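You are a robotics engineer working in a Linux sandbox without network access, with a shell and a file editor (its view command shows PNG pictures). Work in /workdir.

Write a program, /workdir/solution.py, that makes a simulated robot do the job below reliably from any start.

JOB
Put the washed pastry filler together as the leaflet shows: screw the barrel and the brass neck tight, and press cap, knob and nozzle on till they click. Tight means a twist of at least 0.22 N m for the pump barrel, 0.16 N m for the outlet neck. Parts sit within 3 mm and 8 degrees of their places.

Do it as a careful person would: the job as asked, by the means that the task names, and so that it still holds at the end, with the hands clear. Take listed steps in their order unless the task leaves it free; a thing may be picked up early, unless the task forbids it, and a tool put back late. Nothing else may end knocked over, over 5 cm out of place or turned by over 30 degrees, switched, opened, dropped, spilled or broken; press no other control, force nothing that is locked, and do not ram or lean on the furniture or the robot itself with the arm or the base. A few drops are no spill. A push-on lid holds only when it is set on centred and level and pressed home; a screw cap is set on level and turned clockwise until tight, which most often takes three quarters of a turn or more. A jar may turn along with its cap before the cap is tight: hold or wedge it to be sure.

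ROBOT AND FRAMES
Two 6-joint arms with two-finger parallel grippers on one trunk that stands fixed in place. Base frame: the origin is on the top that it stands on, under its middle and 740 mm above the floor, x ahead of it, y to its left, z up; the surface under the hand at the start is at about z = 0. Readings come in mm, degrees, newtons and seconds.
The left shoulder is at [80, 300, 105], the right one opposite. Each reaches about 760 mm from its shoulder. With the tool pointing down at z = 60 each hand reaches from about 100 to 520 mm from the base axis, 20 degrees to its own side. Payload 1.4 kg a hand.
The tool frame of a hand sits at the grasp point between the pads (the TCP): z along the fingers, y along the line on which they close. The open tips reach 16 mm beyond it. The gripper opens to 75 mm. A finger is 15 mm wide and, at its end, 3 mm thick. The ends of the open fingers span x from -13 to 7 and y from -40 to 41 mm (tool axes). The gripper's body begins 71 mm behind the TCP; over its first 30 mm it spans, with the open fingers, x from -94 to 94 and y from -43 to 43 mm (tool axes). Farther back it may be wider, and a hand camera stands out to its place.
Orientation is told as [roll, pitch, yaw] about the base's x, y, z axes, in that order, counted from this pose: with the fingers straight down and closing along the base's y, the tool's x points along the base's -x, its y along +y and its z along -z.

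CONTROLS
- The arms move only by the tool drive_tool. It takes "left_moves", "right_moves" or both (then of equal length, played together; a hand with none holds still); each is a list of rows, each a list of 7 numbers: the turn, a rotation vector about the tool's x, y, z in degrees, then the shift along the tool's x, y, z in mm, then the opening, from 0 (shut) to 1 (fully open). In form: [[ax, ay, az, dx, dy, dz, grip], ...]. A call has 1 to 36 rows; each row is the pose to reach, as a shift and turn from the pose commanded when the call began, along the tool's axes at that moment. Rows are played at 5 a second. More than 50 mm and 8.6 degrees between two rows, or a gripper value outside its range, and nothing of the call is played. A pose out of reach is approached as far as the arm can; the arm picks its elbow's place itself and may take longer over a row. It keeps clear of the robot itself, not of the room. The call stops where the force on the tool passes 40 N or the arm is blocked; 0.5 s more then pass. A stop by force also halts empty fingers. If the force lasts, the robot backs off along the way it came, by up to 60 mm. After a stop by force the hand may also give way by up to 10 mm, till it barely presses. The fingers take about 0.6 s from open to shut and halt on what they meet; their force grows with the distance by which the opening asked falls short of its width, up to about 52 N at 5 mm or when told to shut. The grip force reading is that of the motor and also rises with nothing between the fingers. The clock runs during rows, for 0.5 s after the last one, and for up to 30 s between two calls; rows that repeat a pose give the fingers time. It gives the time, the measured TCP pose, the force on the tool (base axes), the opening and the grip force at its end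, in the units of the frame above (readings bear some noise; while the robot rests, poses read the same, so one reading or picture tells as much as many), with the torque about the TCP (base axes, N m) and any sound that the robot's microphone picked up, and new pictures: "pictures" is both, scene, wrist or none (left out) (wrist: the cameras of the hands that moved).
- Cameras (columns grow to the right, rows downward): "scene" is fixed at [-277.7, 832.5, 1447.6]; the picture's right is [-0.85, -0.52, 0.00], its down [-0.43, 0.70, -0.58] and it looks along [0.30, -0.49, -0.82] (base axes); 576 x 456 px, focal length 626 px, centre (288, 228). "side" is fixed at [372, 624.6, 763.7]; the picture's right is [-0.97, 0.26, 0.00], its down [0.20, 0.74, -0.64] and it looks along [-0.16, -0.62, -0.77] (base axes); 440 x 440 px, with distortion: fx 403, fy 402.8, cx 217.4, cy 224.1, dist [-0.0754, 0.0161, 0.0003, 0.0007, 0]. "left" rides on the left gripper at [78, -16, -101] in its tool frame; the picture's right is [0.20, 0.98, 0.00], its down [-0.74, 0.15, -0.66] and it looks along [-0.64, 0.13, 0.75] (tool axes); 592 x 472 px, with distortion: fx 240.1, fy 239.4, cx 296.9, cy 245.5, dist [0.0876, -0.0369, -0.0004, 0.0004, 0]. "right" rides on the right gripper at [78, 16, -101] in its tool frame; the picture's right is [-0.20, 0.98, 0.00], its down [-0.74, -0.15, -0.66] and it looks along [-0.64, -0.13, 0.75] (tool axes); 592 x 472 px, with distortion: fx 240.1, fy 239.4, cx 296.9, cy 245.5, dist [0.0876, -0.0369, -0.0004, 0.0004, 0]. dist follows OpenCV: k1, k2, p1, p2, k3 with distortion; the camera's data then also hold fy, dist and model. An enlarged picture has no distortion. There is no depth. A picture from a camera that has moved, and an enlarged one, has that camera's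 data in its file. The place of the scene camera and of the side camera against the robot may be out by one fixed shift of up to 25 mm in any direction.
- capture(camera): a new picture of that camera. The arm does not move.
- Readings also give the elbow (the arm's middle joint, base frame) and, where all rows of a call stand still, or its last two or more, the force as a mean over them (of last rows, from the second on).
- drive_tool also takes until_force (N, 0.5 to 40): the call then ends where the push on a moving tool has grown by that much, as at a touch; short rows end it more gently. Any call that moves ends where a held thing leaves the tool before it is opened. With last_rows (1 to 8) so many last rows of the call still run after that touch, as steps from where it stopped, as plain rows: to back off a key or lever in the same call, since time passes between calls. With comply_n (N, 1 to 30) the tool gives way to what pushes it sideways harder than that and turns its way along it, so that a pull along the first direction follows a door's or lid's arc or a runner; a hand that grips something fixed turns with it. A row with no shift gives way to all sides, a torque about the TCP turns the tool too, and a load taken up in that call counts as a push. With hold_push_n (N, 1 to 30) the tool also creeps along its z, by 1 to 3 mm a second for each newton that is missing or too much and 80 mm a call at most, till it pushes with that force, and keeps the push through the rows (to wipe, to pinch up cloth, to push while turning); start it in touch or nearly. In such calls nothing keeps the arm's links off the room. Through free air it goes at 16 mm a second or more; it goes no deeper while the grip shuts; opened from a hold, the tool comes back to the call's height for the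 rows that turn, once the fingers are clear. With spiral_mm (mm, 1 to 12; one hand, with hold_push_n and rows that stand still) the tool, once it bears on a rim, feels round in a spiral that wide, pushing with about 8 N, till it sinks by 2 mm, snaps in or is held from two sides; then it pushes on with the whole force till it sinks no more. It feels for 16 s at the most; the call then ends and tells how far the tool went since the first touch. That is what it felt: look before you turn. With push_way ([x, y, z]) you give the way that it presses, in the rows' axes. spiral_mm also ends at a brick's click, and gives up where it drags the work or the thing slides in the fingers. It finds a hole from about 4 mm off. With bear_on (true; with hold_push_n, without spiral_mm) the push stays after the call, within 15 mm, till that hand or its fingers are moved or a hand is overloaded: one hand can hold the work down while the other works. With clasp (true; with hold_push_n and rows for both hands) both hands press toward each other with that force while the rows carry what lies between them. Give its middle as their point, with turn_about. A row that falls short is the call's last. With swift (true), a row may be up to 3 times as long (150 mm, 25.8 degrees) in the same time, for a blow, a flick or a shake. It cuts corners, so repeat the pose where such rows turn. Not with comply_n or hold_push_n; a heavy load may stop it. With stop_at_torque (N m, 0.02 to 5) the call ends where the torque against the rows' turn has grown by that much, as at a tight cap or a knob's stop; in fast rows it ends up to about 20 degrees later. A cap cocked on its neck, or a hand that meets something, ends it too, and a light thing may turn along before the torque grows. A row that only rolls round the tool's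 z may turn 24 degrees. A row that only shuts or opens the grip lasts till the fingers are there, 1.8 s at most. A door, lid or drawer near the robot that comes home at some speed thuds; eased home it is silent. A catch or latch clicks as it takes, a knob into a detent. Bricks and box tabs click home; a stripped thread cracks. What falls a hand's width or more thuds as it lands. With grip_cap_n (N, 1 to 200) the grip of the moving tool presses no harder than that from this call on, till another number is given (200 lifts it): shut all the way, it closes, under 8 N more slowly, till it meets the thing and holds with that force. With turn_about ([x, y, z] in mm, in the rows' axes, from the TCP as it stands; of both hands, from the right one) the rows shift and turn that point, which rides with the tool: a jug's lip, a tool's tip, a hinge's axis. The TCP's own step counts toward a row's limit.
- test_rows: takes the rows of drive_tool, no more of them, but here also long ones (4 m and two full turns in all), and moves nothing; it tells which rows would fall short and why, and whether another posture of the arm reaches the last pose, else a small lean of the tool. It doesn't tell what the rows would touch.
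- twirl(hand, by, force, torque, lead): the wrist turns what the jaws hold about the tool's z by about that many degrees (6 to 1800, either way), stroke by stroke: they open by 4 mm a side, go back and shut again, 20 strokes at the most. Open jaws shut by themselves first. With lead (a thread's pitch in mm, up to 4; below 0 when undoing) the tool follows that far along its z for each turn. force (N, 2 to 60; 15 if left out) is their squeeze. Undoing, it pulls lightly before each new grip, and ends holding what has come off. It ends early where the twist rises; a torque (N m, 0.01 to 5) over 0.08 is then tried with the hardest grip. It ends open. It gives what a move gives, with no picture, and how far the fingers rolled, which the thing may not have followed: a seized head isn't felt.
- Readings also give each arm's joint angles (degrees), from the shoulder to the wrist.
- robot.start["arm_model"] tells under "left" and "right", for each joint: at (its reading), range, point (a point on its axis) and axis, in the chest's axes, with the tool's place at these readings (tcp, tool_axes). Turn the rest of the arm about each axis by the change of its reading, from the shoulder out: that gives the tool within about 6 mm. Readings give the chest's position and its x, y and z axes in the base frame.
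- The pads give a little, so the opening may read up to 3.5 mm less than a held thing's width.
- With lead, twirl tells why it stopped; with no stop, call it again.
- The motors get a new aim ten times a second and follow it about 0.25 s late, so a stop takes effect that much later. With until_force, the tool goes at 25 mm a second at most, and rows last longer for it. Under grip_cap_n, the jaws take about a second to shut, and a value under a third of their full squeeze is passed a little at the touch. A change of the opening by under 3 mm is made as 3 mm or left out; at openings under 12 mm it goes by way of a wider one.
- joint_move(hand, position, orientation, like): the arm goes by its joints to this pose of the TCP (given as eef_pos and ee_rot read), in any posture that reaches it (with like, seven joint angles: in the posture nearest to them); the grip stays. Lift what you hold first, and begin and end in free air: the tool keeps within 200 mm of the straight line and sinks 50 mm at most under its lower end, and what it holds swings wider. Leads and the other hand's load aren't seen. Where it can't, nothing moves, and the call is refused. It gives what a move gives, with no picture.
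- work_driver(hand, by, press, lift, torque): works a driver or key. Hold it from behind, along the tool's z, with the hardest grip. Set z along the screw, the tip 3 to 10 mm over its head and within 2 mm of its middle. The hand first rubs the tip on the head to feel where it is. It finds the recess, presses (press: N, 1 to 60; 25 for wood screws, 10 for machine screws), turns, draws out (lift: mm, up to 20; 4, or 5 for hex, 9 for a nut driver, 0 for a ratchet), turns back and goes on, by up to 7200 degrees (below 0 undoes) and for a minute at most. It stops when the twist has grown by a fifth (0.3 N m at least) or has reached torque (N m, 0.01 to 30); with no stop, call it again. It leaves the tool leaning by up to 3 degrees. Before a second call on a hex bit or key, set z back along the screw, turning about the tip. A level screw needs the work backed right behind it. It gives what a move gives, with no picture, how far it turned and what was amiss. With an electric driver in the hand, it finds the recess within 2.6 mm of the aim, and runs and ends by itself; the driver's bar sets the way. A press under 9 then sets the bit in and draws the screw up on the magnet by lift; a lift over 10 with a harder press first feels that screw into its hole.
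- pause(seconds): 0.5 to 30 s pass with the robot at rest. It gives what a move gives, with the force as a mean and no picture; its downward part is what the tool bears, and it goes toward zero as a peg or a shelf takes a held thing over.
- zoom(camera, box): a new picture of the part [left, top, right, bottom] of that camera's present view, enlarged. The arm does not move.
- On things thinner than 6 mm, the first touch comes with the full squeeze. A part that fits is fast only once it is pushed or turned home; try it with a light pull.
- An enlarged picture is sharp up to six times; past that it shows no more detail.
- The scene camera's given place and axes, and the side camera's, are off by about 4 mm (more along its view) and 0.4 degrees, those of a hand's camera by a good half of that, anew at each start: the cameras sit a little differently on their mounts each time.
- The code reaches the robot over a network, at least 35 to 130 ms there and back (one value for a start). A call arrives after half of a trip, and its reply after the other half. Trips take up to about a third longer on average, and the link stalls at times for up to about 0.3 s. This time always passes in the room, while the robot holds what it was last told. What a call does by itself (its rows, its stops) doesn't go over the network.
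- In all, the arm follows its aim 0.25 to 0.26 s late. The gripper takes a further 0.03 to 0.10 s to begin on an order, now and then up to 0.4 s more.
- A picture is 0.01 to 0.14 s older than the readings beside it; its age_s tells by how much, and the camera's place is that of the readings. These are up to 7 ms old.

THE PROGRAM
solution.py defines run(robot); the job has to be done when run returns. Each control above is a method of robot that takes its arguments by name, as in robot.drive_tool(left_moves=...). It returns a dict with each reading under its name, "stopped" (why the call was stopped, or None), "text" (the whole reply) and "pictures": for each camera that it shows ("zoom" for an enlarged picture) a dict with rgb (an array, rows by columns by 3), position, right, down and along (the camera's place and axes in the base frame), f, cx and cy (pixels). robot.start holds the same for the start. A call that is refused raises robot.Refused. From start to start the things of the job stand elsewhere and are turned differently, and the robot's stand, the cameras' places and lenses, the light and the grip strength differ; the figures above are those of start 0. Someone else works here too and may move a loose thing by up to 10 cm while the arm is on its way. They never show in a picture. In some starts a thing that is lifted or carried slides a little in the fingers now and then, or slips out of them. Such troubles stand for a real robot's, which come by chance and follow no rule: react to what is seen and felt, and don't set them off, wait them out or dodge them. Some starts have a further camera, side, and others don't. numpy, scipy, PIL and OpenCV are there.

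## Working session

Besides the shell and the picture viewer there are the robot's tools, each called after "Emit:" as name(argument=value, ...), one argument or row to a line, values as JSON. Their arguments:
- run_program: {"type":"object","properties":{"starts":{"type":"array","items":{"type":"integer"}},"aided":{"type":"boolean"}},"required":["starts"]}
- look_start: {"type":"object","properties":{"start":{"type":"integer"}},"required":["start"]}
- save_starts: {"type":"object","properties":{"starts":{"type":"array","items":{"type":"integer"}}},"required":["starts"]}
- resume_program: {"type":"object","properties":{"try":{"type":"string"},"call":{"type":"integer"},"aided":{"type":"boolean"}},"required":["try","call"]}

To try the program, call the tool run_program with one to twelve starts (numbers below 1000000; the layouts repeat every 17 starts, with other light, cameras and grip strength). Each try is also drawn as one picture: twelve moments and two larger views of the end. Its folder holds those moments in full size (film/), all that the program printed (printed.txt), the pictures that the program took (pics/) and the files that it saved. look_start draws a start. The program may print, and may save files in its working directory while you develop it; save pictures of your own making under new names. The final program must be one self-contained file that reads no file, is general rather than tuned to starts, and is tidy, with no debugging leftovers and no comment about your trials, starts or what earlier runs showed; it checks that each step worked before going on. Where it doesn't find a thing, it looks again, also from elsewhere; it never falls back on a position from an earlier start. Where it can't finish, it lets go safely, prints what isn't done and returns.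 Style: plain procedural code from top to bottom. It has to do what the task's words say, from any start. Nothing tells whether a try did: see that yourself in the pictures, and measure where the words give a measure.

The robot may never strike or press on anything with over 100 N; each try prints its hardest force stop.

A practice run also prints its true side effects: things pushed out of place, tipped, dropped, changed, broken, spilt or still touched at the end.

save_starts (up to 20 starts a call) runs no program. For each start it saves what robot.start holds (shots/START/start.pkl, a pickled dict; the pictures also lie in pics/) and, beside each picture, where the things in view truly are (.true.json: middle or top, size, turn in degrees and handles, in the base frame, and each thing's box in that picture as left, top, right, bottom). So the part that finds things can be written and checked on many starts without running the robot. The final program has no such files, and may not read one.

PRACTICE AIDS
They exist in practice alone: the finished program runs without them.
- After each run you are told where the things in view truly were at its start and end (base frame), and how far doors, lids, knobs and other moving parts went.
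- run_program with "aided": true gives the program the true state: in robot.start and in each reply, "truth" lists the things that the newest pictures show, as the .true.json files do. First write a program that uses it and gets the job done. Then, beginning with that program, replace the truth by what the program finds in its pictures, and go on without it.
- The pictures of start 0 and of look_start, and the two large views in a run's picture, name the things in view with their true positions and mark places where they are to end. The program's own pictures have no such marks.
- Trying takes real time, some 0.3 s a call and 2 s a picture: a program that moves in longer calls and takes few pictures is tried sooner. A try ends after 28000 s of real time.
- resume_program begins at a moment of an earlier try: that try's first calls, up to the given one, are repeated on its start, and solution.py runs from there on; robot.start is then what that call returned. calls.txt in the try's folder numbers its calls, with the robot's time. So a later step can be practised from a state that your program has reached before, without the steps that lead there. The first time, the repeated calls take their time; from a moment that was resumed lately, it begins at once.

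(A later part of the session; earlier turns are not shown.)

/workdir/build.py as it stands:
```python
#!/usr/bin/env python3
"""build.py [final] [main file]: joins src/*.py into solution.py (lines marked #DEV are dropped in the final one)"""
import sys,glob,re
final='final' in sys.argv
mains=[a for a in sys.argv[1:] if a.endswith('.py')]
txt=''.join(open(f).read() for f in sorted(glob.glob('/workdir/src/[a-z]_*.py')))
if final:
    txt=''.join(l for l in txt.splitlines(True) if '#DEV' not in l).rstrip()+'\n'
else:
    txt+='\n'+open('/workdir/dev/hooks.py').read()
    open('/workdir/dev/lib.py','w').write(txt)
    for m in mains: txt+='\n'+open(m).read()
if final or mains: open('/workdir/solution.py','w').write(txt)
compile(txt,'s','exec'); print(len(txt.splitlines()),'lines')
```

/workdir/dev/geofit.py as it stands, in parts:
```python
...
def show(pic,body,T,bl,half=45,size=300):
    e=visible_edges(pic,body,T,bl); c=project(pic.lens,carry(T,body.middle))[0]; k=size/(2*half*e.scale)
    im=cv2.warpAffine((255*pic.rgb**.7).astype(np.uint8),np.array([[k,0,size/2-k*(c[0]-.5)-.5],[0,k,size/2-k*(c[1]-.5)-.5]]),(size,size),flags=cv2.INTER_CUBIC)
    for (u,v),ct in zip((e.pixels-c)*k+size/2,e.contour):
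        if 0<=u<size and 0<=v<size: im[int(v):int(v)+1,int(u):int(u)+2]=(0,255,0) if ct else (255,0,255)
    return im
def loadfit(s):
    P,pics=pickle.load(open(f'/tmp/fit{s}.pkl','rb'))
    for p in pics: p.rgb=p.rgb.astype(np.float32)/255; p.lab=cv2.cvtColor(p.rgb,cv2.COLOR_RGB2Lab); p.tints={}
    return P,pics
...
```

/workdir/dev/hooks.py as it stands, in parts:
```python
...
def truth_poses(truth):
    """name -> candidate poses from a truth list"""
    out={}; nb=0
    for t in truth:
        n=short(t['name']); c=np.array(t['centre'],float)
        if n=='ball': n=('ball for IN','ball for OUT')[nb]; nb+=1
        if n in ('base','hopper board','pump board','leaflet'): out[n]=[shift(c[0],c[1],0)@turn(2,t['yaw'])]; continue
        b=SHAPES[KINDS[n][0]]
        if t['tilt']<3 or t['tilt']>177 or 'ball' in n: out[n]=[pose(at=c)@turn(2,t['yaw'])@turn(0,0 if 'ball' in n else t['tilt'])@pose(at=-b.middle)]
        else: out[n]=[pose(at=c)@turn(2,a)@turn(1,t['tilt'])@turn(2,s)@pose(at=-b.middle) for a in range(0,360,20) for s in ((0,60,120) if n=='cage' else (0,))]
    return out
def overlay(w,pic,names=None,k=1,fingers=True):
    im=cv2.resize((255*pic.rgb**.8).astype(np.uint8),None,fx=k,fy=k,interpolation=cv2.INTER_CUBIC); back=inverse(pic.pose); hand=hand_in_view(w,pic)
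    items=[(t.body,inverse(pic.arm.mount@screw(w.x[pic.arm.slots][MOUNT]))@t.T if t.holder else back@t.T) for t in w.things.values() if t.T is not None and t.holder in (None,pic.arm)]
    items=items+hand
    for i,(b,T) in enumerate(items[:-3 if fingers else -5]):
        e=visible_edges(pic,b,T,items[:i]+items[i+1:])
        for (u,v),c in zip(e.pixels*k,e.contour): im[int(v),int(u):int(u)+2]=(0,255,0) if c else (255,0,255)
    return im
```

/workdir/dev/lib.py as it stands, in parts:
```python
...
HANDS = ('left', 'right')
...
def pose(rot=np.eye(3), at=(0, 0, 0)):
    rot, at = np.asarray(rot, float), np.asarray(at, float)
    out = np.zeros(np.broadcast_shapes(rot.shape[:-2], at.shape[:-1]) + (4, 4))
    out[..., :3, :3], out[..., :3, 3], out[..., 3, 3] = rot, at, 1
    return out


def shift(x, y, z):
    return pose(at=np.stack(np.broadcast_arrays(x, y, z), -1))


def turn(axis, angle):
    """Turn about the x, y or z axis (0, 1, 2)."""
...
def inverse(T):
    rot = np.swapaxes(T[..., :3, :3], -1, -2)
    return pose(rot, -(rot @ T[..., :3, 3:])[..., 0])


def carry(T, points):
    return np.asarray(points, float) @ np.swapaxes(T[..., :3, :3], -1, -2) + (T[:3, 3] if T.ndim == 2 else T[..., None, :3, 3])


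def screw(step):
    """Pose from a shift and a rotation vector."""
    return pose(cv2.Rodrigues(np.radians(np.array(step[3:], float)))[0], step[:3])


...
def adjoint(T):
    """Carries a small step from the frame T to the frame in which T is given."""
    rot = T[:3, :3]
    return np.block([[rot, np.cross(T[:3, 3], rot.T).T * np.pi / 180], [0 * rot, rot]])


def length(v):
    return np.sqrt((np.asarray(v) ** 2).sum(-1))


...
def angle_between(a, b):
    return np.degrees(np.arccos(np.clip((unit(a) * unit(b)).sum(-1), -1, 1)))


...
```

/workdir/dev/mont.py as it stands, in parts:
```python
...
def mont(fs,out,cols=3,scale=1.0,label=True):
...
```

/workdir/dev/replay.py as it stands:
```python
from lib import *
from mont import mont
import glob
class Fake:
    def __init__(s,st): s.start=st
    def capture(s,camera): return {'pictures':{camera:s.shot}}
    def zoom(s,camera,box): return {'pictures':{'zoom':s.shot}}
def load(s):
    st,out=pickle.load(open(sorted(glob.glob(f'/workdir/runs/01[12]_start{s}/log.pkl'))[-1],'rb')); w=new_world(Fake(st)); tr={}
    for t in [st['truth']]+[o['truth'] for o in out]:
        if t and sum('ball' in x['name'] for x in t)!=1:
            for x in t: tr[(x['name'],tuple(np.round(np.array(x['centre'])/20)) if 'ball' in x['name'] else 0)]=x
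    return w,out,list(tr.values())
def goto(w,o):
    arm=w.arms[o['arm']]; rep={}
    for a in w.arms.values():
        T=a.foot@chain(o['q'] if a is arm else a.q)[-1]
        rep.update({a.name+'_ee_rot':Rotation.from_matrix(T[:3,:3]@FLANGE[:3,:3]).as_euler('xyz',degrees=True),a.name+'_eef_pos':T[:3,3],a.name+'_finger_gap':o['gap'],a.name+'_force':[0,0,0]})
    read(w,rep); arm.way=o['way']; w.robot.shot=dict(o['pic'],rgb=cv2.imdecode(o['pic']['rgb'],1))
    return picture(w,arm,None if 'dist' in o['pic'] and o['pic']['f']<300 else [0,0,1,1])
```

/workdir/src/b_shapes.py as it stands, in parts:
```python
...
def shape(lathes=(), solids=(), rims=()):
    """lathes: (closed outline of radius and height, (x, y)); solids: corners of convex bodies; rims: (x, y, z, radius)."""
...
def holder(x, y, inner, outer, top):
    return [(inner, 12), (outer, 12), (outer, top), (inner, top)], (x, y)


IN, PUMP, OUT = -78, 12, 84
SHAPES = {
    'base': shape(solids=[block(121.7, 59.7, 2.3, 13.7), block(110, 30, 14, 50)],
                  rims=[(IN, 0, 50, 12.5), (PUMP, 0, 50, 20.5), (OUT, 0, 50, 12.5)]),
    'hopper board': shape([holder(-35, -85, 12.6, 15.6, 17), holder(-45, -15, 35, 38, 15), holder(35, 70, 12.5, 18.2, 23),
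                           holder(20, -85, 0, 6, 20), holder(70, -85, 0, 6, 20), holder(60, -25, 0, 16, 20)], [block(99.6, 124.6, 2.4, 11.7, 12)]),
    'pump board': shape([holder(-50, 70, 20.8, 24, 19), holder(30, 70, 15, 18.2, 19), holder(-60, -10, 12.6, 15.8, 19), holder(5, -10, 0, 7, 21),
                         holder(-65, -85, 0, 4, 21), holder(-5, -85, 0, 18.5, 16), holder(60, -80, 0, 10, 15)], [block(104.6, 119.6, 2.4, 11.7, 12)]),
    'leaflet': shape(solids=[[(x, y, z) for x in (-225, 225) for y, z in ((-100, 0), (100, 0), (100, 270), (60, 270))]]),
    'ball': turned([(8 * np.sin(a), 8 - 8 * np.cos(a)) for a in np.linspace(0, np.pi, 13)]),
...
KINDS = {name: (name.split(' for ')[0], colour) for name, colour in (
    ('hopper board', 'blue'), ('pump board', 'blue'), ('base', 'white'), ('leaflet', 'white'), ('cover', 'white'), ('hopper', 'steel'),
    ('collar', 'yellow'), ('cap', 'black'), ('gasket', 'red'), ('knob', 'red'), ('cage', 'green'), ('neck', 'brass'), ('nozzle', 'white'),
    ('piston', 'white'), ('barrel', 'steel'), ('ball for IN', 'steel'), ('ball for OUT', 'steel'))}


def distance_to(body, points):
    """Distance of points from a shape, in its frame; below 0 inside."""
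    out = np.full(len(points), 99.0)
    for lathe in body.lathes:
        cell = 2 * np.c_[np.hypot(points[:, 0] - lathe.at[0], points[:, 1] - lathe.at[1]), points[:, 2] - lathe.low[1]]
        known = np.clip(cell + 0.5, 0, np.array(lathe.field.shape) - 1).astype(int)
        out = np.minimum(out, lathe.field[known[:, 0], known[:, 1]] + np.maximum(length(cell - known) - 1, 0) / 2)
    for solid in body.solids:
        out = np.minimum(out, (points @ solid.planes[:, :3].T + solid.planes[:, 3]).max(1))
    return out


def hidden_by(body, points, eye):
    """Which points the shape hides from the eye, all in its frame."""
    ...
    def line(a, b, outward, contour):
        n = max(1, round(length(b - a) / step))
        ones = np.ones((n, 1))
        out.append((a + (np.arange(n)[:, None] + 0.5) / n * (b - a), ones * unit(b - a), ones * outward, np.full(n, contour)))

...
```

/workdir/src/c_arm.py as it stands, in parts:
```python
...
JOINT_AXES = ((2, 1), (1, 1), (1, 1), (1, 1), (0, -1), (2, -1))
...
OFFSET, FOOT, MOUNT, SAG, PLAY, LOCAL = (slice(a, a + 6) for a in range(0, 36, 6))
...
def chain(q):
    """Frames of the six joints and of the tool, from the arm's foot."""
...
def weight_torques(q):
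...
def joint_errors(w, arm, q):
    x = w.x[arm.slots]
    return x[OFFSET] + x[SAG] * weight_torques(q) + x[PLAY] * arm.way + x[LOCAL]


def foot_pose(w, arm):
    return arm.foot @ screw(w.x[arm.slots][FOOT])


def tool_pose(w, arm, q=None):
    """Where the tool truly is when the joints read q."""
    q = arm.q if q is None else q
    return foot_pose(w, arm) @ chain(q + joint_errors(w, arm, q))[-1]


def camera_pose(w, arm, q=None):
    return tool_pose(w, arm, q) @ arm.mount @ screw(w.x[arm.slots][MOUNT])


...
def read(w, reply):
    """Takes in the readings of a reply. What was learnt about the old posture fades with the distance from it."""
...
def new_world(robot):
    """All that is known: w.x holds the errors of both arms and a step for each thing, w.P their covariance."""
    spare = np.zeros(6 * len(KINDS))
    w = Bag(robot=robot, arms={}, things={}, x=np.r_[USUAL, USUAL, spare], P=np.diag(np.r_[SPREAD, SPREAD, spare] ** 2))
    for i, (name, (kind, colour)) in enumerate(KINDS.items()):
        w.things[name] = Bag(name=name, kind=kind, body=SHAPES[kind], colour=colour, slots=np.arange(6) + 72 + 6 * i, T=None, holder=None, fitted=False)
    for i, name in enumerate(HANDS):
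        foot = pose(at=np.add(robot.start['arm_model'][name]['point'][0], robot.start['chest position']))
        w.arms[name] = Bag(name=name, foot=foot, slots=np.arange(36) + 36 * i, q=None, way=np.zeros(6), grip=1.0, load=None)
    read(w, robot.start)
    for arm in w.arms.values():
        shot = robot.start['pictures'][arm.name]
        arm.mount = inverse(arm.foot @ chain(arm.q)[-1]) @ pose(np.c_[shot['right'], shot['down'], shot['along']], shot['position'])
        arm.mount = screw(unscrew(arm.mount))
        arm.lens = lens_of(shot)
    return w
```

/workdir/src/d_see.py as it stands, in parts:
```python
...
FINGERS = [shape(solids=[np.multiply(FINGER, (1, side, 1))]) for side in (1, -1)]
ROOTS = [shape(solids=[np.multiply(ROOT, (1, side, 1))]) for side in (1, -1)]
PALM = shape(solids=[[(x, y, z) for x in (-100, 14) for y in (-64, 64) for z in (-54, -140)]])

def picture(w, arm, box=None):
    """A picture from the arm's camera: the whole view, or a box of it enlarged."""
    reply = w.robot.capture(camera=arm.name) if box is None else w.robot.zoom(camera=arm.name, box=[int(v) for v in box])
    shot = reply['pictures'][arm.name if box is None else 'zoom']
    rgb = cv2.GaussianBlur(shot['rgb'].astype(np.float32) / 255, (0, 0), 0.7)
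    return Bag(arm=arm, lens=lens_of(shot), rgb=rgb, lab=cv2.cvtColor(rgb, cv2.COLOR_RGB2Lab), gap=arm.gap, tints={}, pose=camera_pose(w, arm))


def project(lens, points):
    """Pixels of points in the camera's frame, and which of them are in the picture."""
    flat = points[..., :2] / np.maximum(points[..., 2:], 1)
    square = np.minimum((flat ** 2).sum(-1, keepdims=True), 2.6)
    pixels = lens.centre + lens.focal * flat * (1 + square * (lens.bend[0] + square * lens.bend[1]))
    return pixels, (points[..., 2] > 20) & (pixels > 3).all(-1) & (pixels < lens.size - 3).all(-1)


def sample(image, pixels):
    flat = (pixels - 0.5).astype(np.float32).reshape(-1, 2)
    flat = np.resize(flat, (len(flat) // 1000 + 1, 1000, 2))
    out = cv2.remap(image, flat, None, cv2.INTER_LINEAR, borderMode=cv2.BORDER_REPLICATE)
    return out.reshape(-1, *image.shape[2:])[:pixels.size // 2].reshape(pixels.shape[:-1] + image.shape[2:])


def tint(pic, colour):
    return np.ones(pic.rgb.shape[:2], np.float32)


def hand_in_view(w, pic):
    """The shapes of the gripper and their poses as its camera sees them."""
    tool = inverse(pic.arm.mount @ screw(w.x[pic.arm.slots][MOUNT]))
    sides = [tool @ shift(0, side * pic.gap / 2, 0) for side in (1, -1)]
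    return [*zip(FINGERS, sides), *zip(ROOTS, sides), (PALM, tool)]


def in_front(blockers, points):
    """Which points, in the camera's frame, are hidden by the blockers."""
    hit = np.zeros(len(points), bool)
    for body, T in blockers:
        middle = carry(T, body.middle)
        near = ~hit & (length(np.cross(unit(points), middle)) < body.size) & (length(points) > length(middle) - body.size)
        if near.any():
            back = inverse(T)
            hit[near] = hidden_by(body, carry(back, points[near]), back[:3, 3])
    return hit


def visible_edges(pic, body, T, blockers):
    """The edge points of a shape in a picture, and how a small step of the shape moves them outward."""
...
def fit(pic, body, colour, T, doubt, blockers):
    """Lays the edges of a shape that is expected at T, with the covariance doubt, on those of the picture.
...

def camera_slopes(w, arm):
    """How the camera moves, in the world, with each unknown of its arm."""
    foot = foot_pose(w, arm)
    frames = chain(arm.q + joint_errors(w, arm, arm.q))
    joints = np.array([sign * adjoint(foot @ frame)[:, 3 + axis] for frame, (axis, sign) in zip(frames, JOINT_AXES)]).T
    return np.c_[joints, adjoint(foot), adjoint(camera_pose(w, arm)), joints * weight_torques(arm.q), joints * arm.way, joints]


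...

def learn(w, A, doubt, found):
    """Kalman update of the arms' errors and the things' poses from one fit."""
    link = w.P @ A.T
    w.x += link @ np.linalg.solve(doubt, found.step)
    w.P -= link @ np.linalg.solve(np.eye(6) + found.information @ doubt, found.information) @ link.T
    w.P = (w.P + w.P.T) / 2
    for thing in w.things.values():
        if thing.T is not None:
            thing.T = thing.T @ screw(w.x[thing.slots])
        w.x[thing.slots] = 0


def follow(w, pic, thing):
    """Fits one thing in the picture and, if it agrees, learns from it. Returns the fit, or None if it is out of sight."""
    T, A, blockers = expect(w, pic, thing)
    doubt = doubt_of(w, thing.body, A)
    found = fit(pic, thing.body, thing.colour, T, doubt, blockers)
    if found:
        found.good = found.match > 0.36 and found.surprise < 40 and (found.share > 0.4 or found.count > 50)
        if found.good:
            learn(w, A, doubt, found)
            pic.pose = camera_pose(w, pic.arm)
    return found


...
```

View /tmp/a.png

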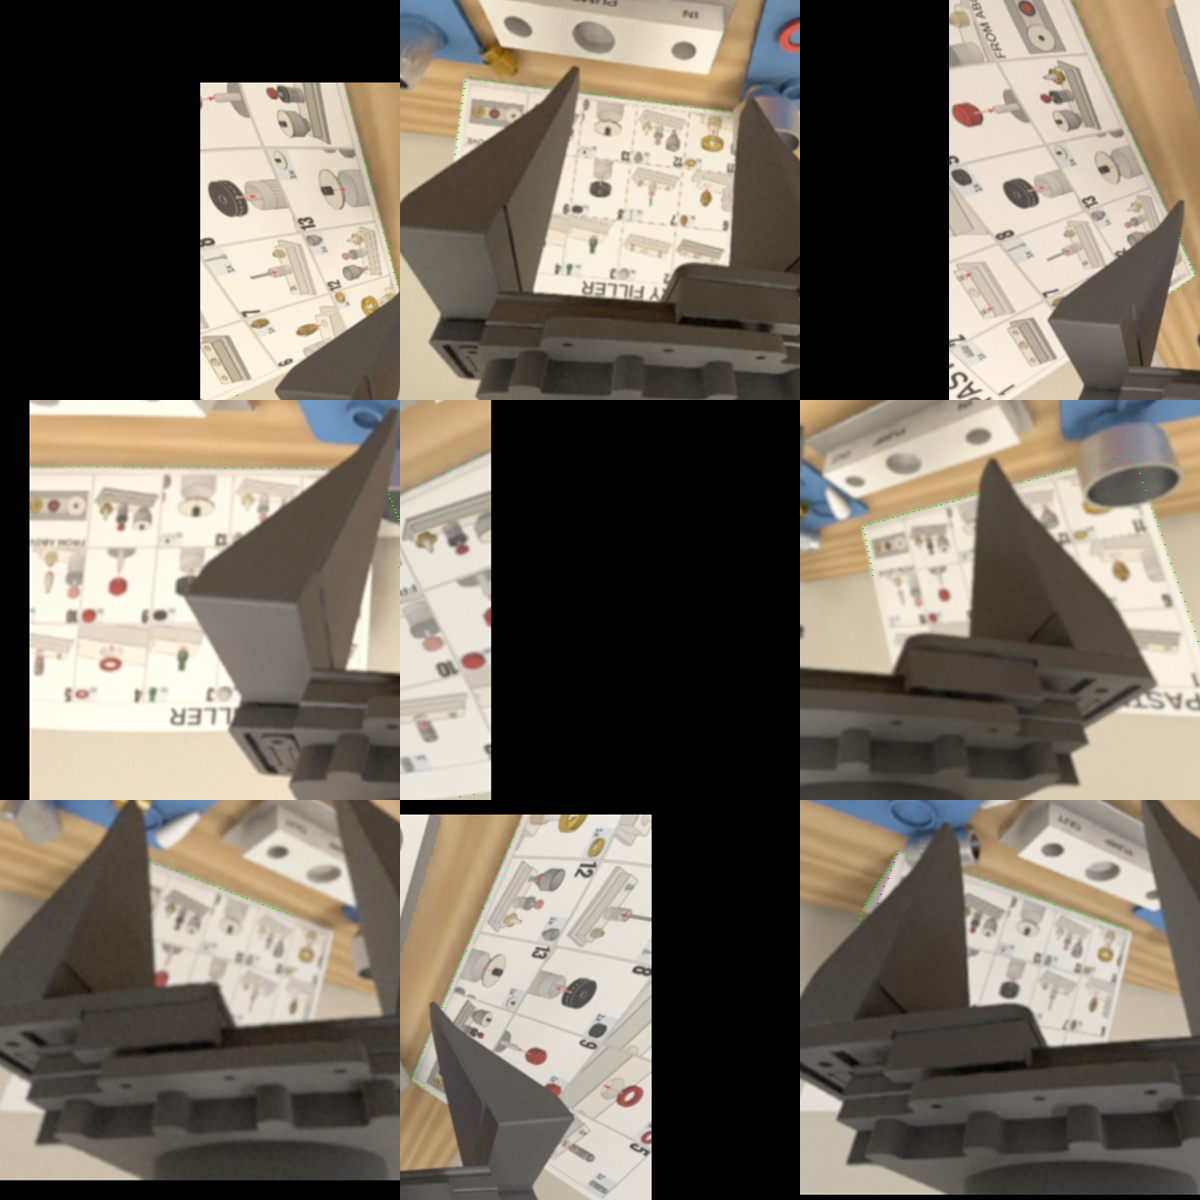

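```bash
cd /workdir; python3 - <<'E'
p='src/b_shapes.py'; s=open(p).read()
s=s.replace("[[(x, y, z) for x in (-225, 225) for y, z in ((-100, 0), (100, 0), (100, 270), (60, 270))]]","[[(x, y, z) for x in (-211, 211) for y, z in ((-94.5, 2), (96, 2), (52, 265))]]")
a=s.index("KINDS = "); b=s.index("def distance_to")
s=s[:a]+'''# For each kind of thing: its colour and the tilts at which it can rest.
LOOKS = {'base': ('grey', [0]), 'hopper board': ('blue', [0]), 'pump board': ('blue', [0]), 'leaflet': ('grey', [0]),
         'collar': ('yellow', [0, 180]), 'gasket': ('red', [0]), 'knob': ('red', [0, 90, 180]), 'cage': ('green', [0, 100]),
         'neck': ('yellow', [0, 90]), 'cover': ('grey', [0, 148]), 'hopper': ('grey', [0, 52, 90, 180]), 'cap': ('black', [0, 180]),
         'barrel': ('grey', [0, 90]), 'nozzle': ('white', [0, 95]), 'piston': ('grey', [0, 95]), 'ball': ('grey', [0])}
FIXTURES = ('base', 'hopper board', 'pump board', 'leaflet')
NAMES = [*LOOKS, 'ball 2']


'''+s[b:]
open(p,'w').write(s)

p='src/c_arm.py'; s=open(p).read()
s=s.replace("6 * len(KINDS)","6 * len(NAMES)")
s=s.replace('''    for i, (name, (kind, colour)) in enumerate(KINDS.items()):
        w.things[name] = Bag(name=name, kind=kind, body=SHAPES[kind], colour=colour, slots=np.arange(6) + 72 + 6 * i, T=None, holder=None, fitted=False)
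''','''    for i, name in enumerate(NAMES):
        kind = name.rstrip(' 2')
        w.things[name] = Bag(name=name, kind=kind, body=SHAPES[kind], colour=LOOKS[kind][0], slots=np.arange(6) + 72 + 6 * i,
                             T=None, holder=None, fitted=False)
    w.base = w.things['base']
''')
open(p,'w').write(s)

p='src/d_see.py'; s=open(p).read()
s=s.replace("gap=arm.gap, tints={}, pose=camera_pose(w, arm))","gap=arm.gap, q=arm.q, tints={}, pose=camera_pose(w, arm))")
s=s.replace('''def tint(pic, colour):
    return np.ones(pic.rgb.shape[:2], np.float32)
''','''def tint(pic, colour):
    """How well each pixel has the colour, from 0 to 1."""
    if colour not in pic.tints:
        red, green, blue = np.log(pic.rgb + 0.02).transpose(2, 0, 1)
        (r, b), (r_spread, b_spread), (dark, bright) = COLOURS[colour]
        off = ((red - green - r) / r_spread) ** 2 + ((blue - green - b) / b_spread) ** 2
        pic.tints[colour] = np.clip((np.exp(green) - dark) * 8, 0, 1) * np.clip((bright - np.exp(green)) * 8, 0, 1) / (1 + off ** 4)
    return pic.tints[colour]
''')
s=s.replace('''

def picture(''','''# The middle and the spread of log(red / green) and log(blue / green), and the range of the brightness.
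COLOURS = {'grey': ((0, -0.03), (0.17, 0.25), (-1, 2)), 'white': ((0.02, -0.06), (0.15, 0.22), (0.32, 2)),
           'black': ((0.02, -0.04), (0.18, 0.24), (-1, 0.5)), 'blue': ((-0.38, 0.34), (0.22, 0.22), (-1, 2)),
           'red': ((1.15, -0.2), (0.55, 0.5), (-1, 2)), 'green': ((-0.7, -0.65), (0.65, 0.55), (-1, 2)),
           'yellow': ((0.3, -1.9), (0.35, 1.25), (-1, 2))}


def picture(''',1)
a=s.index("def camera_slopes"); b=s.index("def learn")
s=s[:a]+'''def tool_slopes(w, arm, camera=False):
    """How the tool or the camera moves, in the world, with each unknown of its arm."""
    foot = foot_pose(w, arm)
    frames = chain(arm.q + joint_errors(w, arm, arm.q))
    joints = np.array([sign * adjoint(foot @ frame)[:, 3 + axis] for frame, (axis, sign) in zip(frames, JOINT_AXES)]).T
    return np.c_[joints, adjoint(foot), camera * adjoint(camera_pose(w, arm)), joints * weight_torques(arm.q), joints * arm.way, joints]


def place_of(w, thing):
    """The pose of a thing in the world. Its own T is told from the hand that holds it, or from the base once it is fitted."""
    return tool_pose(w, thing.holder) @ thing.T if thing.holder else w.base.T @ thing.T if thing.fitted else thing.T


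def middle_of(w, thing):
    return carry(place_of(w, thing), thing.body.middle)


def about_middle(body, spread):
    """Covariance of a pose whose middle and turn are unsure by so much."""
    move = adjoint(pose(at=body.middle))
    return move @ np.diag(np.square(np.array(spread, float))) @ move.T


def put(w, thing, T, spread, holder=None, fitted=False):
    """Believes a thing to be at T, apart from all that was known before."""
    thing.T, thing.holder, thing.fitted = T, holder, fitted
    w.P[thing.slots] = w.P[:, thing.slots] = 0
    unsettle(w, thing, spread)


def unsettle(w, thing, spread):
    w.P[np.ix_(thing.slots, thing.slots)] += about_middle(thing.body, spread)


def blockers_of(w, pic, thing):
    """What may hide a thing: shapes and their poses in the camera's frame."""
    back = inverse(pic.pose)
    out = hand_shapes(inverse(pic.arm.mount @ screw(w.x[pic.arm.slots][MOUNT])), pic.gap)
    other = w.arms[HANDS[pic.arm.name == 'left']]
    if pic.q is pic.arm.q:
        out += hand_shapes(back @ tool_pose(w, other), other.gap)
    return out + [(t.body, back @ place_of(w, t)) for t in w.things.values() if t is not thing and t.T is not None]


def expect(w, pic, thing, alone):
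    """The pose of a thing in the camera's frame, how it hangs on the unknowns, and its covariance."""
    A = np.zeros((6, len(w.x)))
    A[:, thing.slots] = np.eye(6)
    T = place_of(w, thing)
    if not alone:
        pic.pose = camera_pose(w, pic.arm)
        A[:, pic.arm.slots] -= adjoint(inverse(T)) @ tool_slopes(w, pic.arm, camera=True)
        if thing.holder:
            A[:, thing.holder.slots] += adjoint(inverse(T)) @ tool_slopes(w, thing.holder)
        if thing.fitted:
            A[:, w.base.slots] += adjoint(inverse(thing.T))
    return inverse(pic.pose) @ T, A, A @ w.P @ A.T + about_middle(thing.body, [1.2 if alone else 0.2] * 3 + [12 / thing.body.size] * 3)


'''+s[b:]
a=s.index("def hand_in_view"); b=s.index("def in_front")
s=s[:a]+'''def hand_shapes(tool, gap):
    sides = [tool @ shift(0, side * gap / 2, 0) for side in (1, -1)]
    return [*zip(FINGERS, sides), *zip(ROOTS, sides), (PALM, tool)]


'''+s[b:]
a=s.index("def follow(w")
s=s[:a]+'''def follow(w, pic, thing, alone=False, least=0.36):
    """Fits one thing in a picture and, if it agrees, learns from it: about the thing alone, or about the arms as well."""
    T, A, doubt = expect(w, pic, thing, alone)
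    found = fit(pic, thing.body, thing.colour, T, doubt, blockers_of(w, pic, thing))
    if found:
        found.good = found.match > least and found.surprise < 40 and (found.share > 0.4 or found.count > 50)
        if found.good:
            learn(w, A, doubt, found)
            pic.pose = pic.pose if alone else camera_pose(w, pic.arm)
    return found


def follow_fingers(w, pic):
    """Learns how the camera sits on the hand from the fingers in its picture."""
    for side in (0, 1):
        hand = blockers_of(w, pic, None)[:5]
        body, T = hand.pop(side)
        A = np.zeros((6, len(w.x)))
        A[:, pic.arm.slots[MOUNT]] = -adjoint(inverse(T))
        doubt = A @ w.P @ A.T + about_middle(body, [0.2] * 3 + [0.5] * 3)
        found = fit(pic, body, 'black', T, doubt, hand)
        if found and found.match > 0.4:
            learn(w, A, doubt, found)


# ---------------------------------------------------------------- finding

def ground_at(w, xy):
    """Height of the table or of the board that lies on it."""
    boards = [t for t in w.things.values() if 'board' in t.name and t.T is not None]
    return max([12.0 * (np.abs(carry(inverse(t.T), [*xy[:2], 0])) <= t.body.high).all() for t in boards] + [0])


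def at_rest(w, body, rot, xy):
    """The pose of a shape that is turned by rot and rests on the ground with its middle at xy."""
    T = rot @ pose(at=-body.middle)
    return shift(xy[0], xy[1], ground_at(w, xy) - carry(T, body.cloud)[:, 2].min()) @ T


def colour_map(w, pic, thing, points):
    """How well the picture shows the thing's colour at these points of the world; 0.3 where it can't tell."""
    local = carry(inverse(pic.pose), points.reshape(-1, 3))
    pixels, ok = project(pic.lens, local)
    values = np.full(len(local), 0.3, np.float32)
    values[ok] = sample(tint(pic, thing.colour), pixels[ok])
    ok &= values > 0.3
    blockers = [b for b in blockers_of(w, pic, thing) if b[0] is not SHAPES['hopper board'] and b[0] is not SHAPES['pump board']]
    values[np.nonzero(ok)[0][in_front(blockers, 3 * local[ok])]] = 0.3
    return values.reshape(points.shape[:-1])


def stencil(pic, body, T, points):
    """Weights over a grid of points: the mean inside the shape's silhouette less the mean round it."""
    back = inverse(T)
    eye = carry(back, pic.pose[:3, 3])
    inside = hidden_by(body, 2 * carry(back, points.reshape(-1, 3)) - eye, eye).reshape(points.shape[:-1]).astype(np.float32)
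    round_it = cv2.dilate(inside, np.ones((5, 5))) - inside
    return inside / max(inside.sum(), 1) - round_it / max(round_it.sum(), 1)


def grid_round(xy, level, cell, count):
    steps = np.arange(-count, count + 1) * cell
    return np.stack(np.broadcast_arrays(xy[0] + steps[:, None], xy[1] + steps, level), -1)


def guesses(w, thing, pics, centre, radius):
    """Resting poses whose silhouettes cover patches of the thing's colour, best first, each with its picture."""
    body, level = thing.body, 8 + min(thing.body.high[2] / 2, 25)
    seeds, cell = [], max(3.0, body.size / 12)
    points = grid_round(centre, level, cell, int(radius / cell))
    allowed = np.all([length(points[..., :2] - foot) > size for foot, size in w.feet], 0)
    blur = min(body.high[0], 0.4 * body.size) * 0.7 / cell
    for pic in pics:
        values = colour_map(w, pic, thing, points)
        blob = (cv2.GaussianBlur(values, (0, 0), blur) - 0.8 * cv2.GaussianBlur(values, (0, 0), 2.5 * blur)) * allowed
        peaks = (blob > 0.13) & (blob == cv2.dilate(blob, np.ones((int(4 * blur) | 1,) * 2)))
        seeds += [(score, pic, at) for score, at in zip(blob[peaks], points[peaks])]
    tried, out, cell = [], [], body.size / 9
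    for _, pic, at in sorted(seeds, key=lambda seed: -seed[0]):
        if len(tried) < 14 and sum(length(at - other) < body.size for other in tried) < 3:
            tried.append(at)
            window = grid_round(at, level, cell, 22)
            values = colour_map(w, pic, thing, window)
            for tilt in LOOKS[thing.kind][1]:
                for yaw in range(0, 360, 15 if body.size > 55 else 30) if tilt % 180 or body.solids else [0]:
                    rot = turn(2, yaw) @ turn(1, tilt)
                    scores = cv2.matchTemplate(values, stencil(pic, body, at_rest(w, body, rot, at), window[8:-8, 8:-8]), cv2.TM_CCORR)
                    best = np.unravel_index(scores.argmax(), scores.shape)
                    out.append((scores[best], at_rest(w, body, rot, at[:2] + (np.array(best) - 8) * cell), pic))
    return sorted(out, key=lambda guess: -guess[0])


def agreement(w, thing, pics):
    """Fits the thing in the pictures that show it best. Says how well edges and colour agree there, from 0 to about 1."""
    body, marks = thing.body, []
    for pic in pics:
        if len(marks) < 4 and project(pic.lens, carry(inverse(pic.pose), middle_of(w, thing)))[1]:
            found = follow(w, pic, thing, alone=True, least=0.25)
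            if found and found.share > 0.45:
                at = middle_of(w, thing)
                window = grid_round(at, at[2], body.size / 9, 14)
                cover = (colour_map(w, pic, thing, window) * stencil(pic, body, place_of(w, thing), window)).sum()
                marks.append((found.share, (found.match + cover) / 2 * (1 if found.surprise < 40 else 0.5)))
    return sum(share * mark for share, mark in marks) / (sum(share for share, _ in marks) + 0.15)


def find(w, thing, pics, centre, radius, least=0.4):
    """Looks for a thing within a square of the table. Returns how well it was seen, or 0 and forgets it."""
    thing.T, thing.holder, thing.fitted = None, None, False
    tried, best = [], (least, None)
    for score, T, pic in guesses(w, thing, pics, centre, radius):
        alike = [length(carry(T, thing.body.middle) - carry(other, thing.body.middle)) < thing.body.size / 2 for other in tried]
        same = [a and angle_between(T[:3, 2], other[:3, 2]) < 20 and angle_between(T[:3, 0], other[:3, 0]) < 20 for a, other in zip(alike, tried)]
        if score > 0.2 and len(tried) < 12 and sum(alike) < 6 and not any(same):
            tried.append(T)
            order = sorted(pics, key=lambda p: (p is not pic, length(p.pose[:3, 3] - T[:3, 3]) / p.lens.focal[0]))
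            wide = thing.name in FIXTURES
            put(w, thing, T, [10, 10, 8, 3, 3, 6] if wide else [4, 4, 5, 10, 10, 25])
            agreement(w, thing, order)
            put(w, thing, thing.T, [2, 2, 2, 1, 1, 1] if wide else [1.5, 1.5, 1.5, 3, 3, 10])
            best = max(best, (agreement(w, thing, order), thing.T), key=lambda pair: pair[0])
            thing.T = None
    if best[1] is None:
        return 0
    put(w, thing, best[1], [2, 2, 2, 4, 4, 10])
    return best[0]


'''
open(p,'w').write(s)
p='src/c_arm.py'; s=open(p).read()
s=s.replace("    read(w, robot.start)\n","    w.feet = [((0, 0), 62)] + [(arm.foot[:2, 3], 60) for arm in w.arms.values()]\n    read(w, robot.start)\n")
open(p,'w').write(s)
p='dev/hooks.py'; s=open(p).read()
s=s.replace("n=('ball for IN','ball for OUT')[nb]","n=('ball','ball 2')[nb]").replace("b=SHAPES[KINDS[n][0]]","b=SHAPES[n.rstrip(' 2')]")
a=s.index("def overlay")
s=s[:a]+'''def overlay(w,pic,k=1,fingers=True):
    im=cv2.resize((255*pic.rgb**.8).astype(np.uint8),None,fx=k,fy=k,interpolation=cv2.INTER_CUBIC); items=blockers_of(w,pic,None); n=10 if pic.q is pic.arm.q else 5
    for i,(b,T) in enumerate(items):
        if i>=n or (i%5<2 and fingers):
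            e=visible_edges(pic,b,T,items[:i]+items[i+1:])
            for (u,v),c in zip(e.pixels*k,e.contour): im[int(v),int(u):int(u)+2]=(0,255,0) if c else (255,0,255)
    return im
'''
open(p,'w').write(s)
E
python3 build.py; cat > /tmp/t10.py <<'E'
import sys; sys.path.insert(0,'/workdir/dev')
from geofit import *
for s in map(int,sys.argv[1:]):
    w,out,tr=load(s); tp=truth_poses(tr); pics=[]
    P=pickle.load(open(f'/tmp/fit{s}.pkl','rb'))[0]; P['ball']=P.pop('ball for IN',None); P['ball 2']=P.pop('ball for OUT',None)
    for n in FIXTURES:
        if n in tp: put(w,w.things[n],tp[n][0],[.4,.4,.1,.05,.05,.4])
    for o in out:
        if o['tag']=='first' or o['tag'][0]=='close': continue
        pic=goto(w,o)
        if o['tag']=='finger': follow_fingers(w,pic)
        ok=sum(bool((f:=follow(w,pic,w.things[n])) and f.good) for n in FIXTURES[:3])
        if o['tag'][0]=='zoom': pics.append(pic)
    for a in w.arms.values(): a.q=a.q.copy()
    t0=time.time(); line=[]
    for n in NAMES[4:]:
        t=w.things[n]; sc=find(w,t,pics,w.base.T[:2,3],560,.2)
        if P.get(n) is None: line.append(f'{n} notruth {sc:.2f}'); continue
        if not sc: line.append(f'{n} MISSING'); continue
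        c=[k for k in P if k.rstrip(' 2')==t.kind and P[k] is not None]
        e=min(length(middle_of(w,t)-carry(P[k],t.body.middle)) for k in c); a=angle_between(t.T[:3,2],P[n][:3,2]); a=0 if 'ball' in n else min(a,180-a) if n in('barrel','gasket') else a
        line.append(f'{n[:4]} {sc:.2f} {e:.0f}/{a:.0f}'+('!!' if e>4 or a>12 else ''))
    print(s,len(pics),'%.0fs'%(time.time()-t0),' | '.join(line),flush=True)
    mont([overlay(w,p) for p in pics],f'/tmp/det{s}.png',4,.7)
E
export OMP_NUM_THREADS=1 OPENBLAS_NUM_THREADS=1; (python3 /tmp/t10.py 0 1 2 3 5 6 7 > /tmp/o1 2>&1 &  python3 /tmp/t10.py 8 9 10 11 12 13 > /tmp/o2 2>&1; wait); cat /tmp/o1 /tmp/o2
```

```text
881 lines
0 11 12s coll 0.49 3/0 | gask 0.78 3/1 | knob 0.61 1/26!! | cage MISSING | neck 0.61 1/1 | cove 0.79 2/0 | hopp 0.60 1/0 | cap 0.65 1/1 | barr 0.45 3/0 | nozz 0.86 1/1 | pist 0.63 1/0 | ball 0.53 3/0 | ball 0.48 8/0!!
1 11 14s coll 0.71 1/0 | gask 0.70 4/4!! | knob 0.78 1/2 | cage 0.40 4/1 | neck 0.58 3/0 | cove 0.66 6/2!! | hopp 0.51 2/0 | cap 0.62 1/1 | barr 0.43 1/2 | nozz 0.83 1/1 | pist 0.65 1/0 | ball 0.49 9/0!! | ball 0.26 10/0!!
2 10 10s collar MISSING | gask 0.81 2/1 | knob 0.75 2/2 | cage 0.26 28/27!! | neck 0.36 2/176!! | cove 0.87 1/0 | hopp 0.60 0/0 | cap 0.24 1/1 | barr 0.41 1/63!! | nozz 0.81 2/17!! | pist 0.39 8/13!! | ball 0.48 3/0 | ball 0.42 6/0!!
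3 11 13s collar MISSING | gask 0.77 3/1 | knob 0.74 4/5!! | cage 0.69 2/3 | neck 0.62 2/0 | cove 0.83 1/1 | hopp 0.68 1/0 | cap 0.45 5/9!! | barr 0.58 1/0 | nozz 0.88 2/2 | pist 0.55 3/3 | ball 0.48 4/0!! | ball 0.45 6/0!!
5 13 16s coll 0.48 1/0 | gask 0.53 3/1 | knob 0.80 3/4 | cage 0.37 37/10!! | neck 0.57 1/0 | cove 0.37 34/156!! | hopp 0.52 1/1 | cap 0.71 1/1 | barr 0.30 15/19!! | nozz 0.88 1/1 | pist 0.59 1/0 | ball 0.27 8/0!! | ball 2 MISSING
6 13 15s coll 0.59 13/1!! | gask 0.80 2/1 | knob MISSING | cage 0.64 1/1 | neck 0.48 6/0!! | cove 0.82 2/1 | hopp 0.51 1/0 | cap 0.55 10/2!! | barr 0.33 1/1 | nozz 0.83 3/0 | pist 0.39 2/1 | ball 0.50 4/0 | ball 0.43 9/0!!
7 13 14s coll 0.49 3/0 | gask 0.79 2/0 | knob 0.73 1/1 | cage 0.41 17/3!! | neck 0.51 3/1 | cove 0.74 19/4!! | hopp 0.57 2/1 | cap 0.55 2/1 | barr 0.49 2/1 | nozz 0.82 1/1 | pist 0.55 1/0 | ball 0.58 11/0!! | ball 0.24 10/0!!
8 13 14s coll 0.73 4/1!! | gask 0.80 2/1 | knob 0.74 2/2 | cage 0.66 1/0 | neck 0.49 3/1 | cove 0.79 1/0 | hopp 0.65 1/0 | cap 0.72 1/0 | barr 0.54 3/2 | nozz 0.79 2/0 | pist 0.65 1/0 | ball 0.56 2/0 | ball 0.37 11/0!!
9 10 13s coll 0.46 31/168!! | gask 0.60 1/1 | knob 0.29 32/82!! | cage 0.57 2/2 | neck 0.30 35/164!! | cove 0.46 34/3!! | hopp 0.32 27/52!! | cap 0.38 26/8!! | barrel MISSING | nozz 0.61 2/1 | pist 0.42 3/3 | ball 0.29 10/0!! | ball 0.28 169/0!!
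10 11 12s collar MISSING | gask 0.41 7/4!! | knob 0.79 1/2 | cage 0.65 3/4 | neck 0.42 3/2 | cove 0.65 10/4!! | hopp 0.41 5/1!! | cap 0.62 1/1 | barr 0.40 5/6!! | nozz 0.79 2/1 | pist 0.40 1/2 | ball 0.32 12/0!! | ball 0.28 9/0!!
11 12 15s collar MISSING | gask 0.59 2/1 | knob 0.77 1/0 | cage 0.60 4/6!! | neck 0.54 1/2 | cove 0.48 8/0!! | hopp 0.39 5/1!! | cap 0.76 2/0 | barr 0.55 5/1!! | nozz 0.83 2/1 | pist 0.61 0/0 | ball 0.30 13/0!! | ball 0.27 449/0!!
12 11 13s coll 0.48 1/180!! | gask 0.78 1/0 | knob 0.67 2/0 | cage 0.67 1/1 | neck 0.50 3/1 | cove 0.81 1/0 | hopp 0.57 1/0 | cap 0.66 1/1 | barr 0.46 347/48!! | nozz 0.81 1/1 | pist 0.60 2/0 | ball 0.39 8/0!! | ball 0.31 544/0!!
13 10 11s coll 0.48 3/0 | gask 0.84 1/0 | knob 0.77 3/1 | cage MISSING | neck 0.61 3/0 | cove 0.77 5/0!! | hopp 0.23 44/90!! | cap 0.72 2/1 | barr 0.47 1/1 | nozz 0.85 1/1 | pist 0.55 1/0 | ball 0.52 2/0 | ball 0.42 7/0!!
```

View /tmp/det9.png

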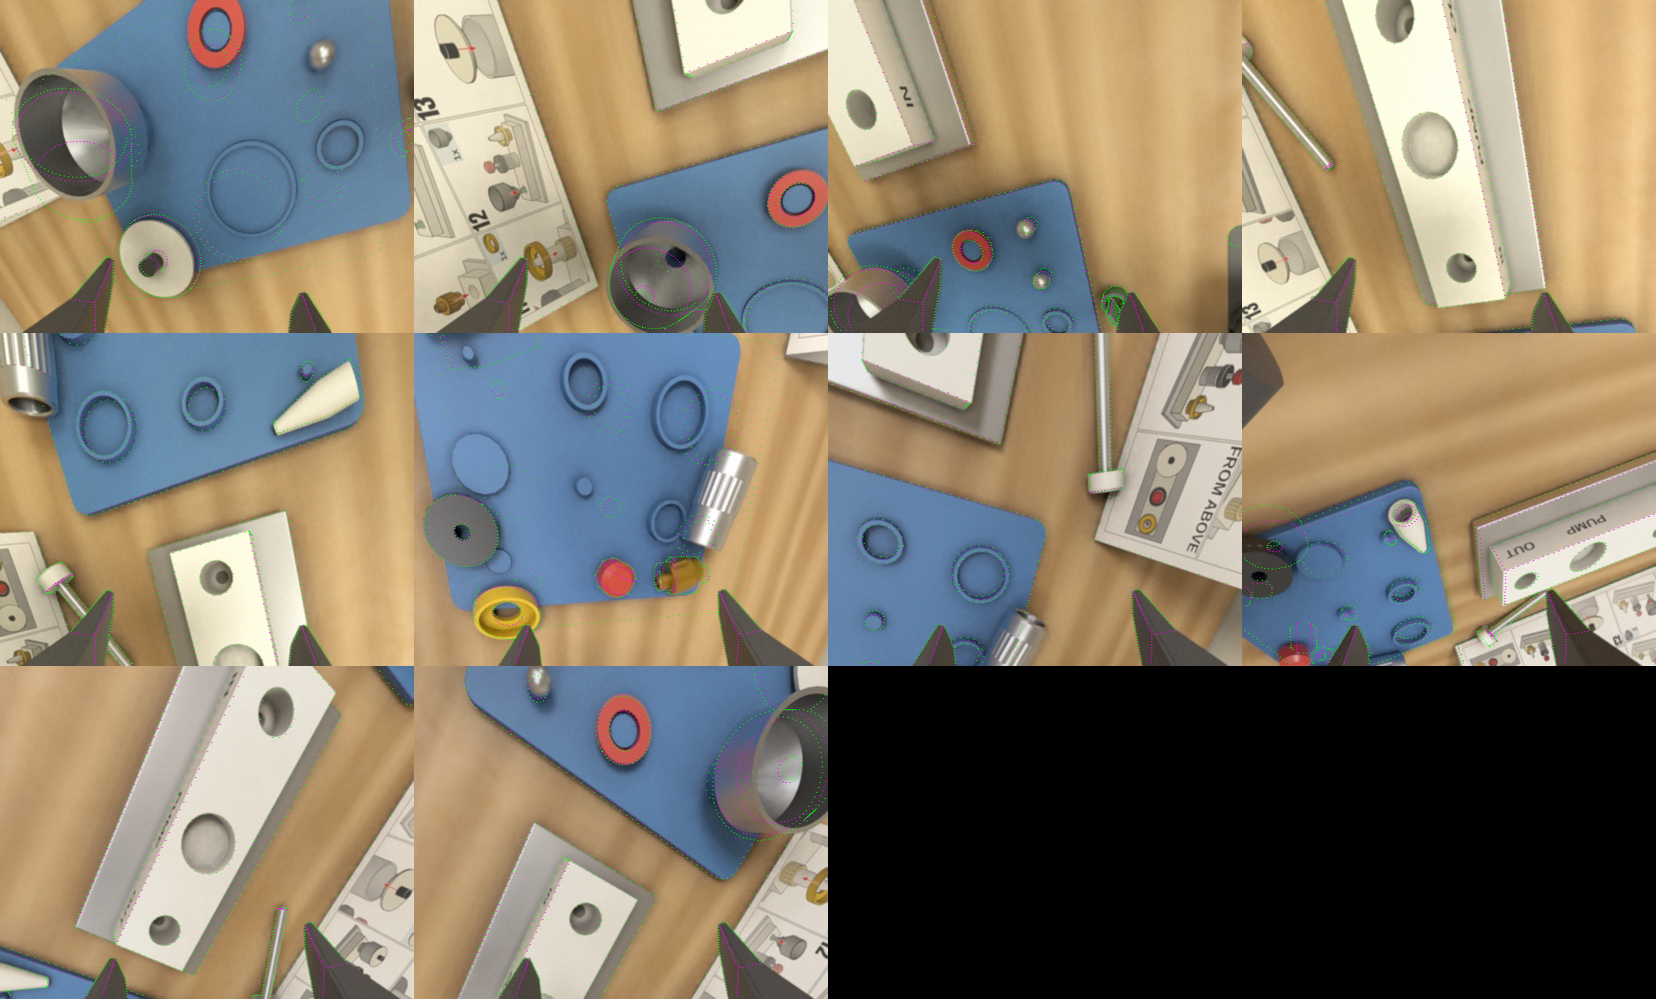

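```bash
cd /workdir; cat > /tmp/t11.py <<'E'
import sys; sys.path.insert(0,'/workdir/dev')
from geofit import *
ims=[]
for s in (9,10,11,5):
    w,out,tr=load(s); tp=truth_poses(tr); pics=[]
    for n in FIXTURES:
        if n in tp: put(w,w.things[n],tp[n][0],[.4,.4,.1,.05,.05,.4])
    line=[]
    for o in out:
        if o['tag']=='first' or o['tag'][0]=='close': continue
        pic=goto(w,o)
        if o['tag']=='finger': follow_fingers(w,pic)
        line.append(o['tag'][0][0]+':'+' '.join('%s%.2f/%.0f%s'%(n[0],f.match,f.surprise,'' if f.good else 'X') for n in FIXTURES[:3] if (f:=follow(w,pic,w.things[n]))))
        if o['tag'][0]=='zoom' and abs(o['tag'][1])==270:
            ims+=[(pic.rgb*255).astype(np.uint8),(255*np.dstack([tint(pic,c) for c in('red','green','blue')])).astype(np.uint8),(255*np.dstack([tint(pic,c) for c in('yellow','white','black')])).astype(np.uint8)]
    print(s,' | '.join(line))
mont(ims[:18],'/tmp/a.png',6,.45)
E
python3 /tmp/t11.py
```

```text
9 w:h0.27/4X | z:h0.23/4X | f:h0.21/2X | f:h0.23/3X | z:b0.51/7 h0.28/3X | z:b0.58/4 h0.37/1 | w:b0.69/1 h0.38/1 | z:b0.59/2 h0.37/0X | z:b0.71/0 p0.45/6 | w:p0.34/3X | z:p0.32/3X | f:p0.33/1X | f:p0.34/1X | z:b0.55/5 p0.52/5 | z:b0.50/14 p0.16/2X | w:b0.76/3 p0.45/2 | z:b0.61/0 p0.54/0X | z:b0.67/7 h0.17/3X
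10 w:h0.29/2X | z:h0.32/3X | f:h0.41/2 | f:h0.41/3 | z:h0.45/13 | z:b0.56/2 h0.24/4X | z:b0.39/5 h0.25/3X | w:b0.59/16 h0.32/2X | z:b0.51/13 h0.04/0X | z:b0.56/3 p0.34/8X | z:p0.67/4 | z:b0.56/1 p0.51/3 | z:b0.54/3 p0.52/1 | w: | z: | z:b0.72/1 h0.22/5X
11 w:h0.31/3X | z:h0.32/3X | f:h0.36/2 | f:h0.37/1 | z:h0.42/2 | z:b0.63/4 h0.31/8X | z:b0.53/9 h0.37/10 | w:b0.72/13 h0.42/2 | z:b0.62/2 h0.48/1X | z:b0.66/2 p0.44/3 | w:p0.52/2 | z:p0.55/14 | f:p0.64/2 | f:p0.62/5 | z:p0.66/1 | z:b0.66/3 p0.57/5 | z:b0.54/2 p0.53/3 | w: | z: | z:b0.69/2 h0.09/0X
5 w:h0.36/7X | z:h0.15/4X | f:h0.04/1X | f:h0.04/2X | z:h0.14/1X | z:h0.29/4X | z:b0.70/4 h0.25/2X | w:b0.71/4 h0.34/1X | z:b0.64/3 h0.36/0X | z:b0.58/2 p0.41/2 | w:b0.43/1X p0.51/3 | z:b0.41/1X p0.54/2 | f:p0.57/6 | f:p0.53/7 | z:p0.56/1 | z:p0.66/1 | z:b0.54/4 p0.47/2 | z:b0.50/3 p0.56/2 | w: | z: | z:b0.59/0 h0.29/0X
```

View /tmp/a.png

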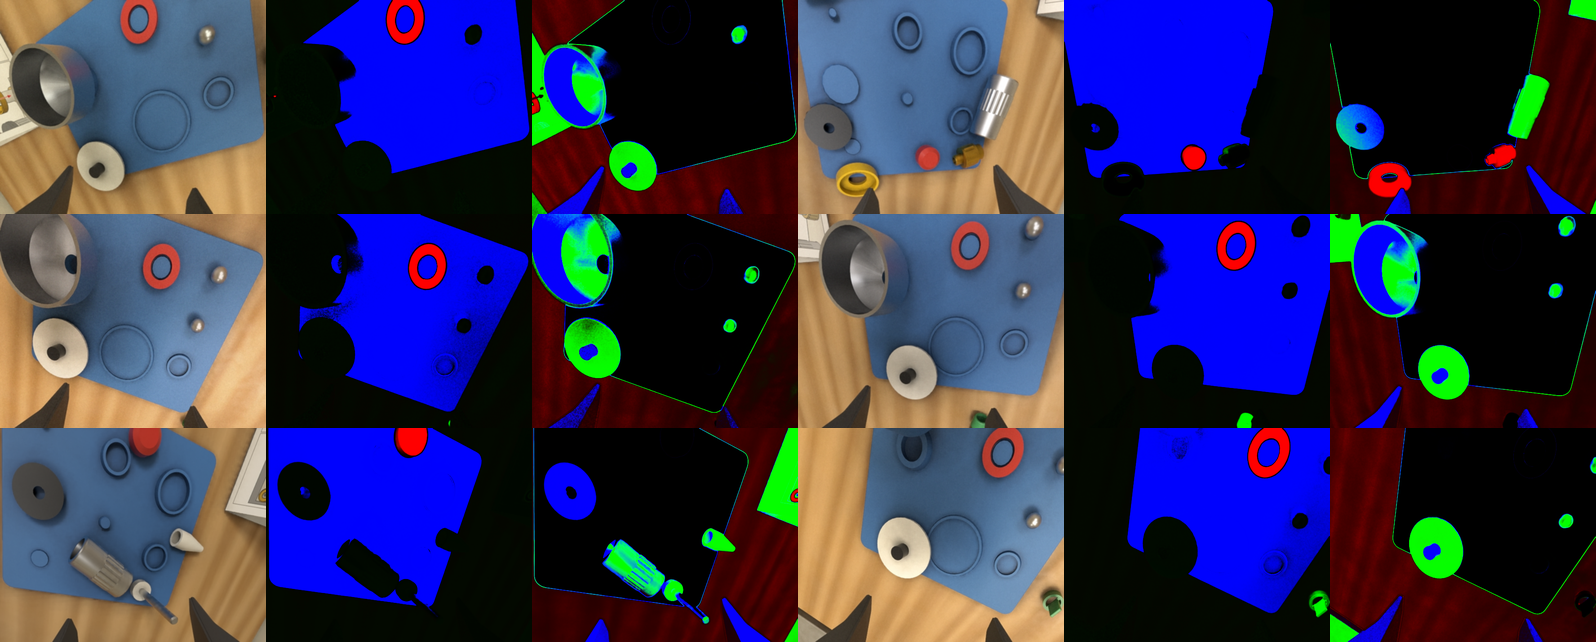

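```bash
cd /workdir; cat > /tmp/t12.py <<'E'
import sys; sys.path.insert(0,'/workdir/dev')
from geofit import *
ims=[];ims2=[]
for s in (0,1,2,3,5,6,7,8,9,10,11,12,13):
    P,pics=loadfit(s)
    for p in pics:
        if p.tag==('close','ball for IN'): ims.append(show(p,SHAPES['ball'],inverse(p.pose)@P['ball for IN'],[],20,200))
        if p.tag==('close','barrel'): ims2.append(show(p,SHAPES['barrel'],inverse(p.pose)@P['barrel'],[],48,200))
mont(ims+ims2,'/tmp/a.png',6)
E
python3 /tmp/t12.py
```

```text
(no output)
```

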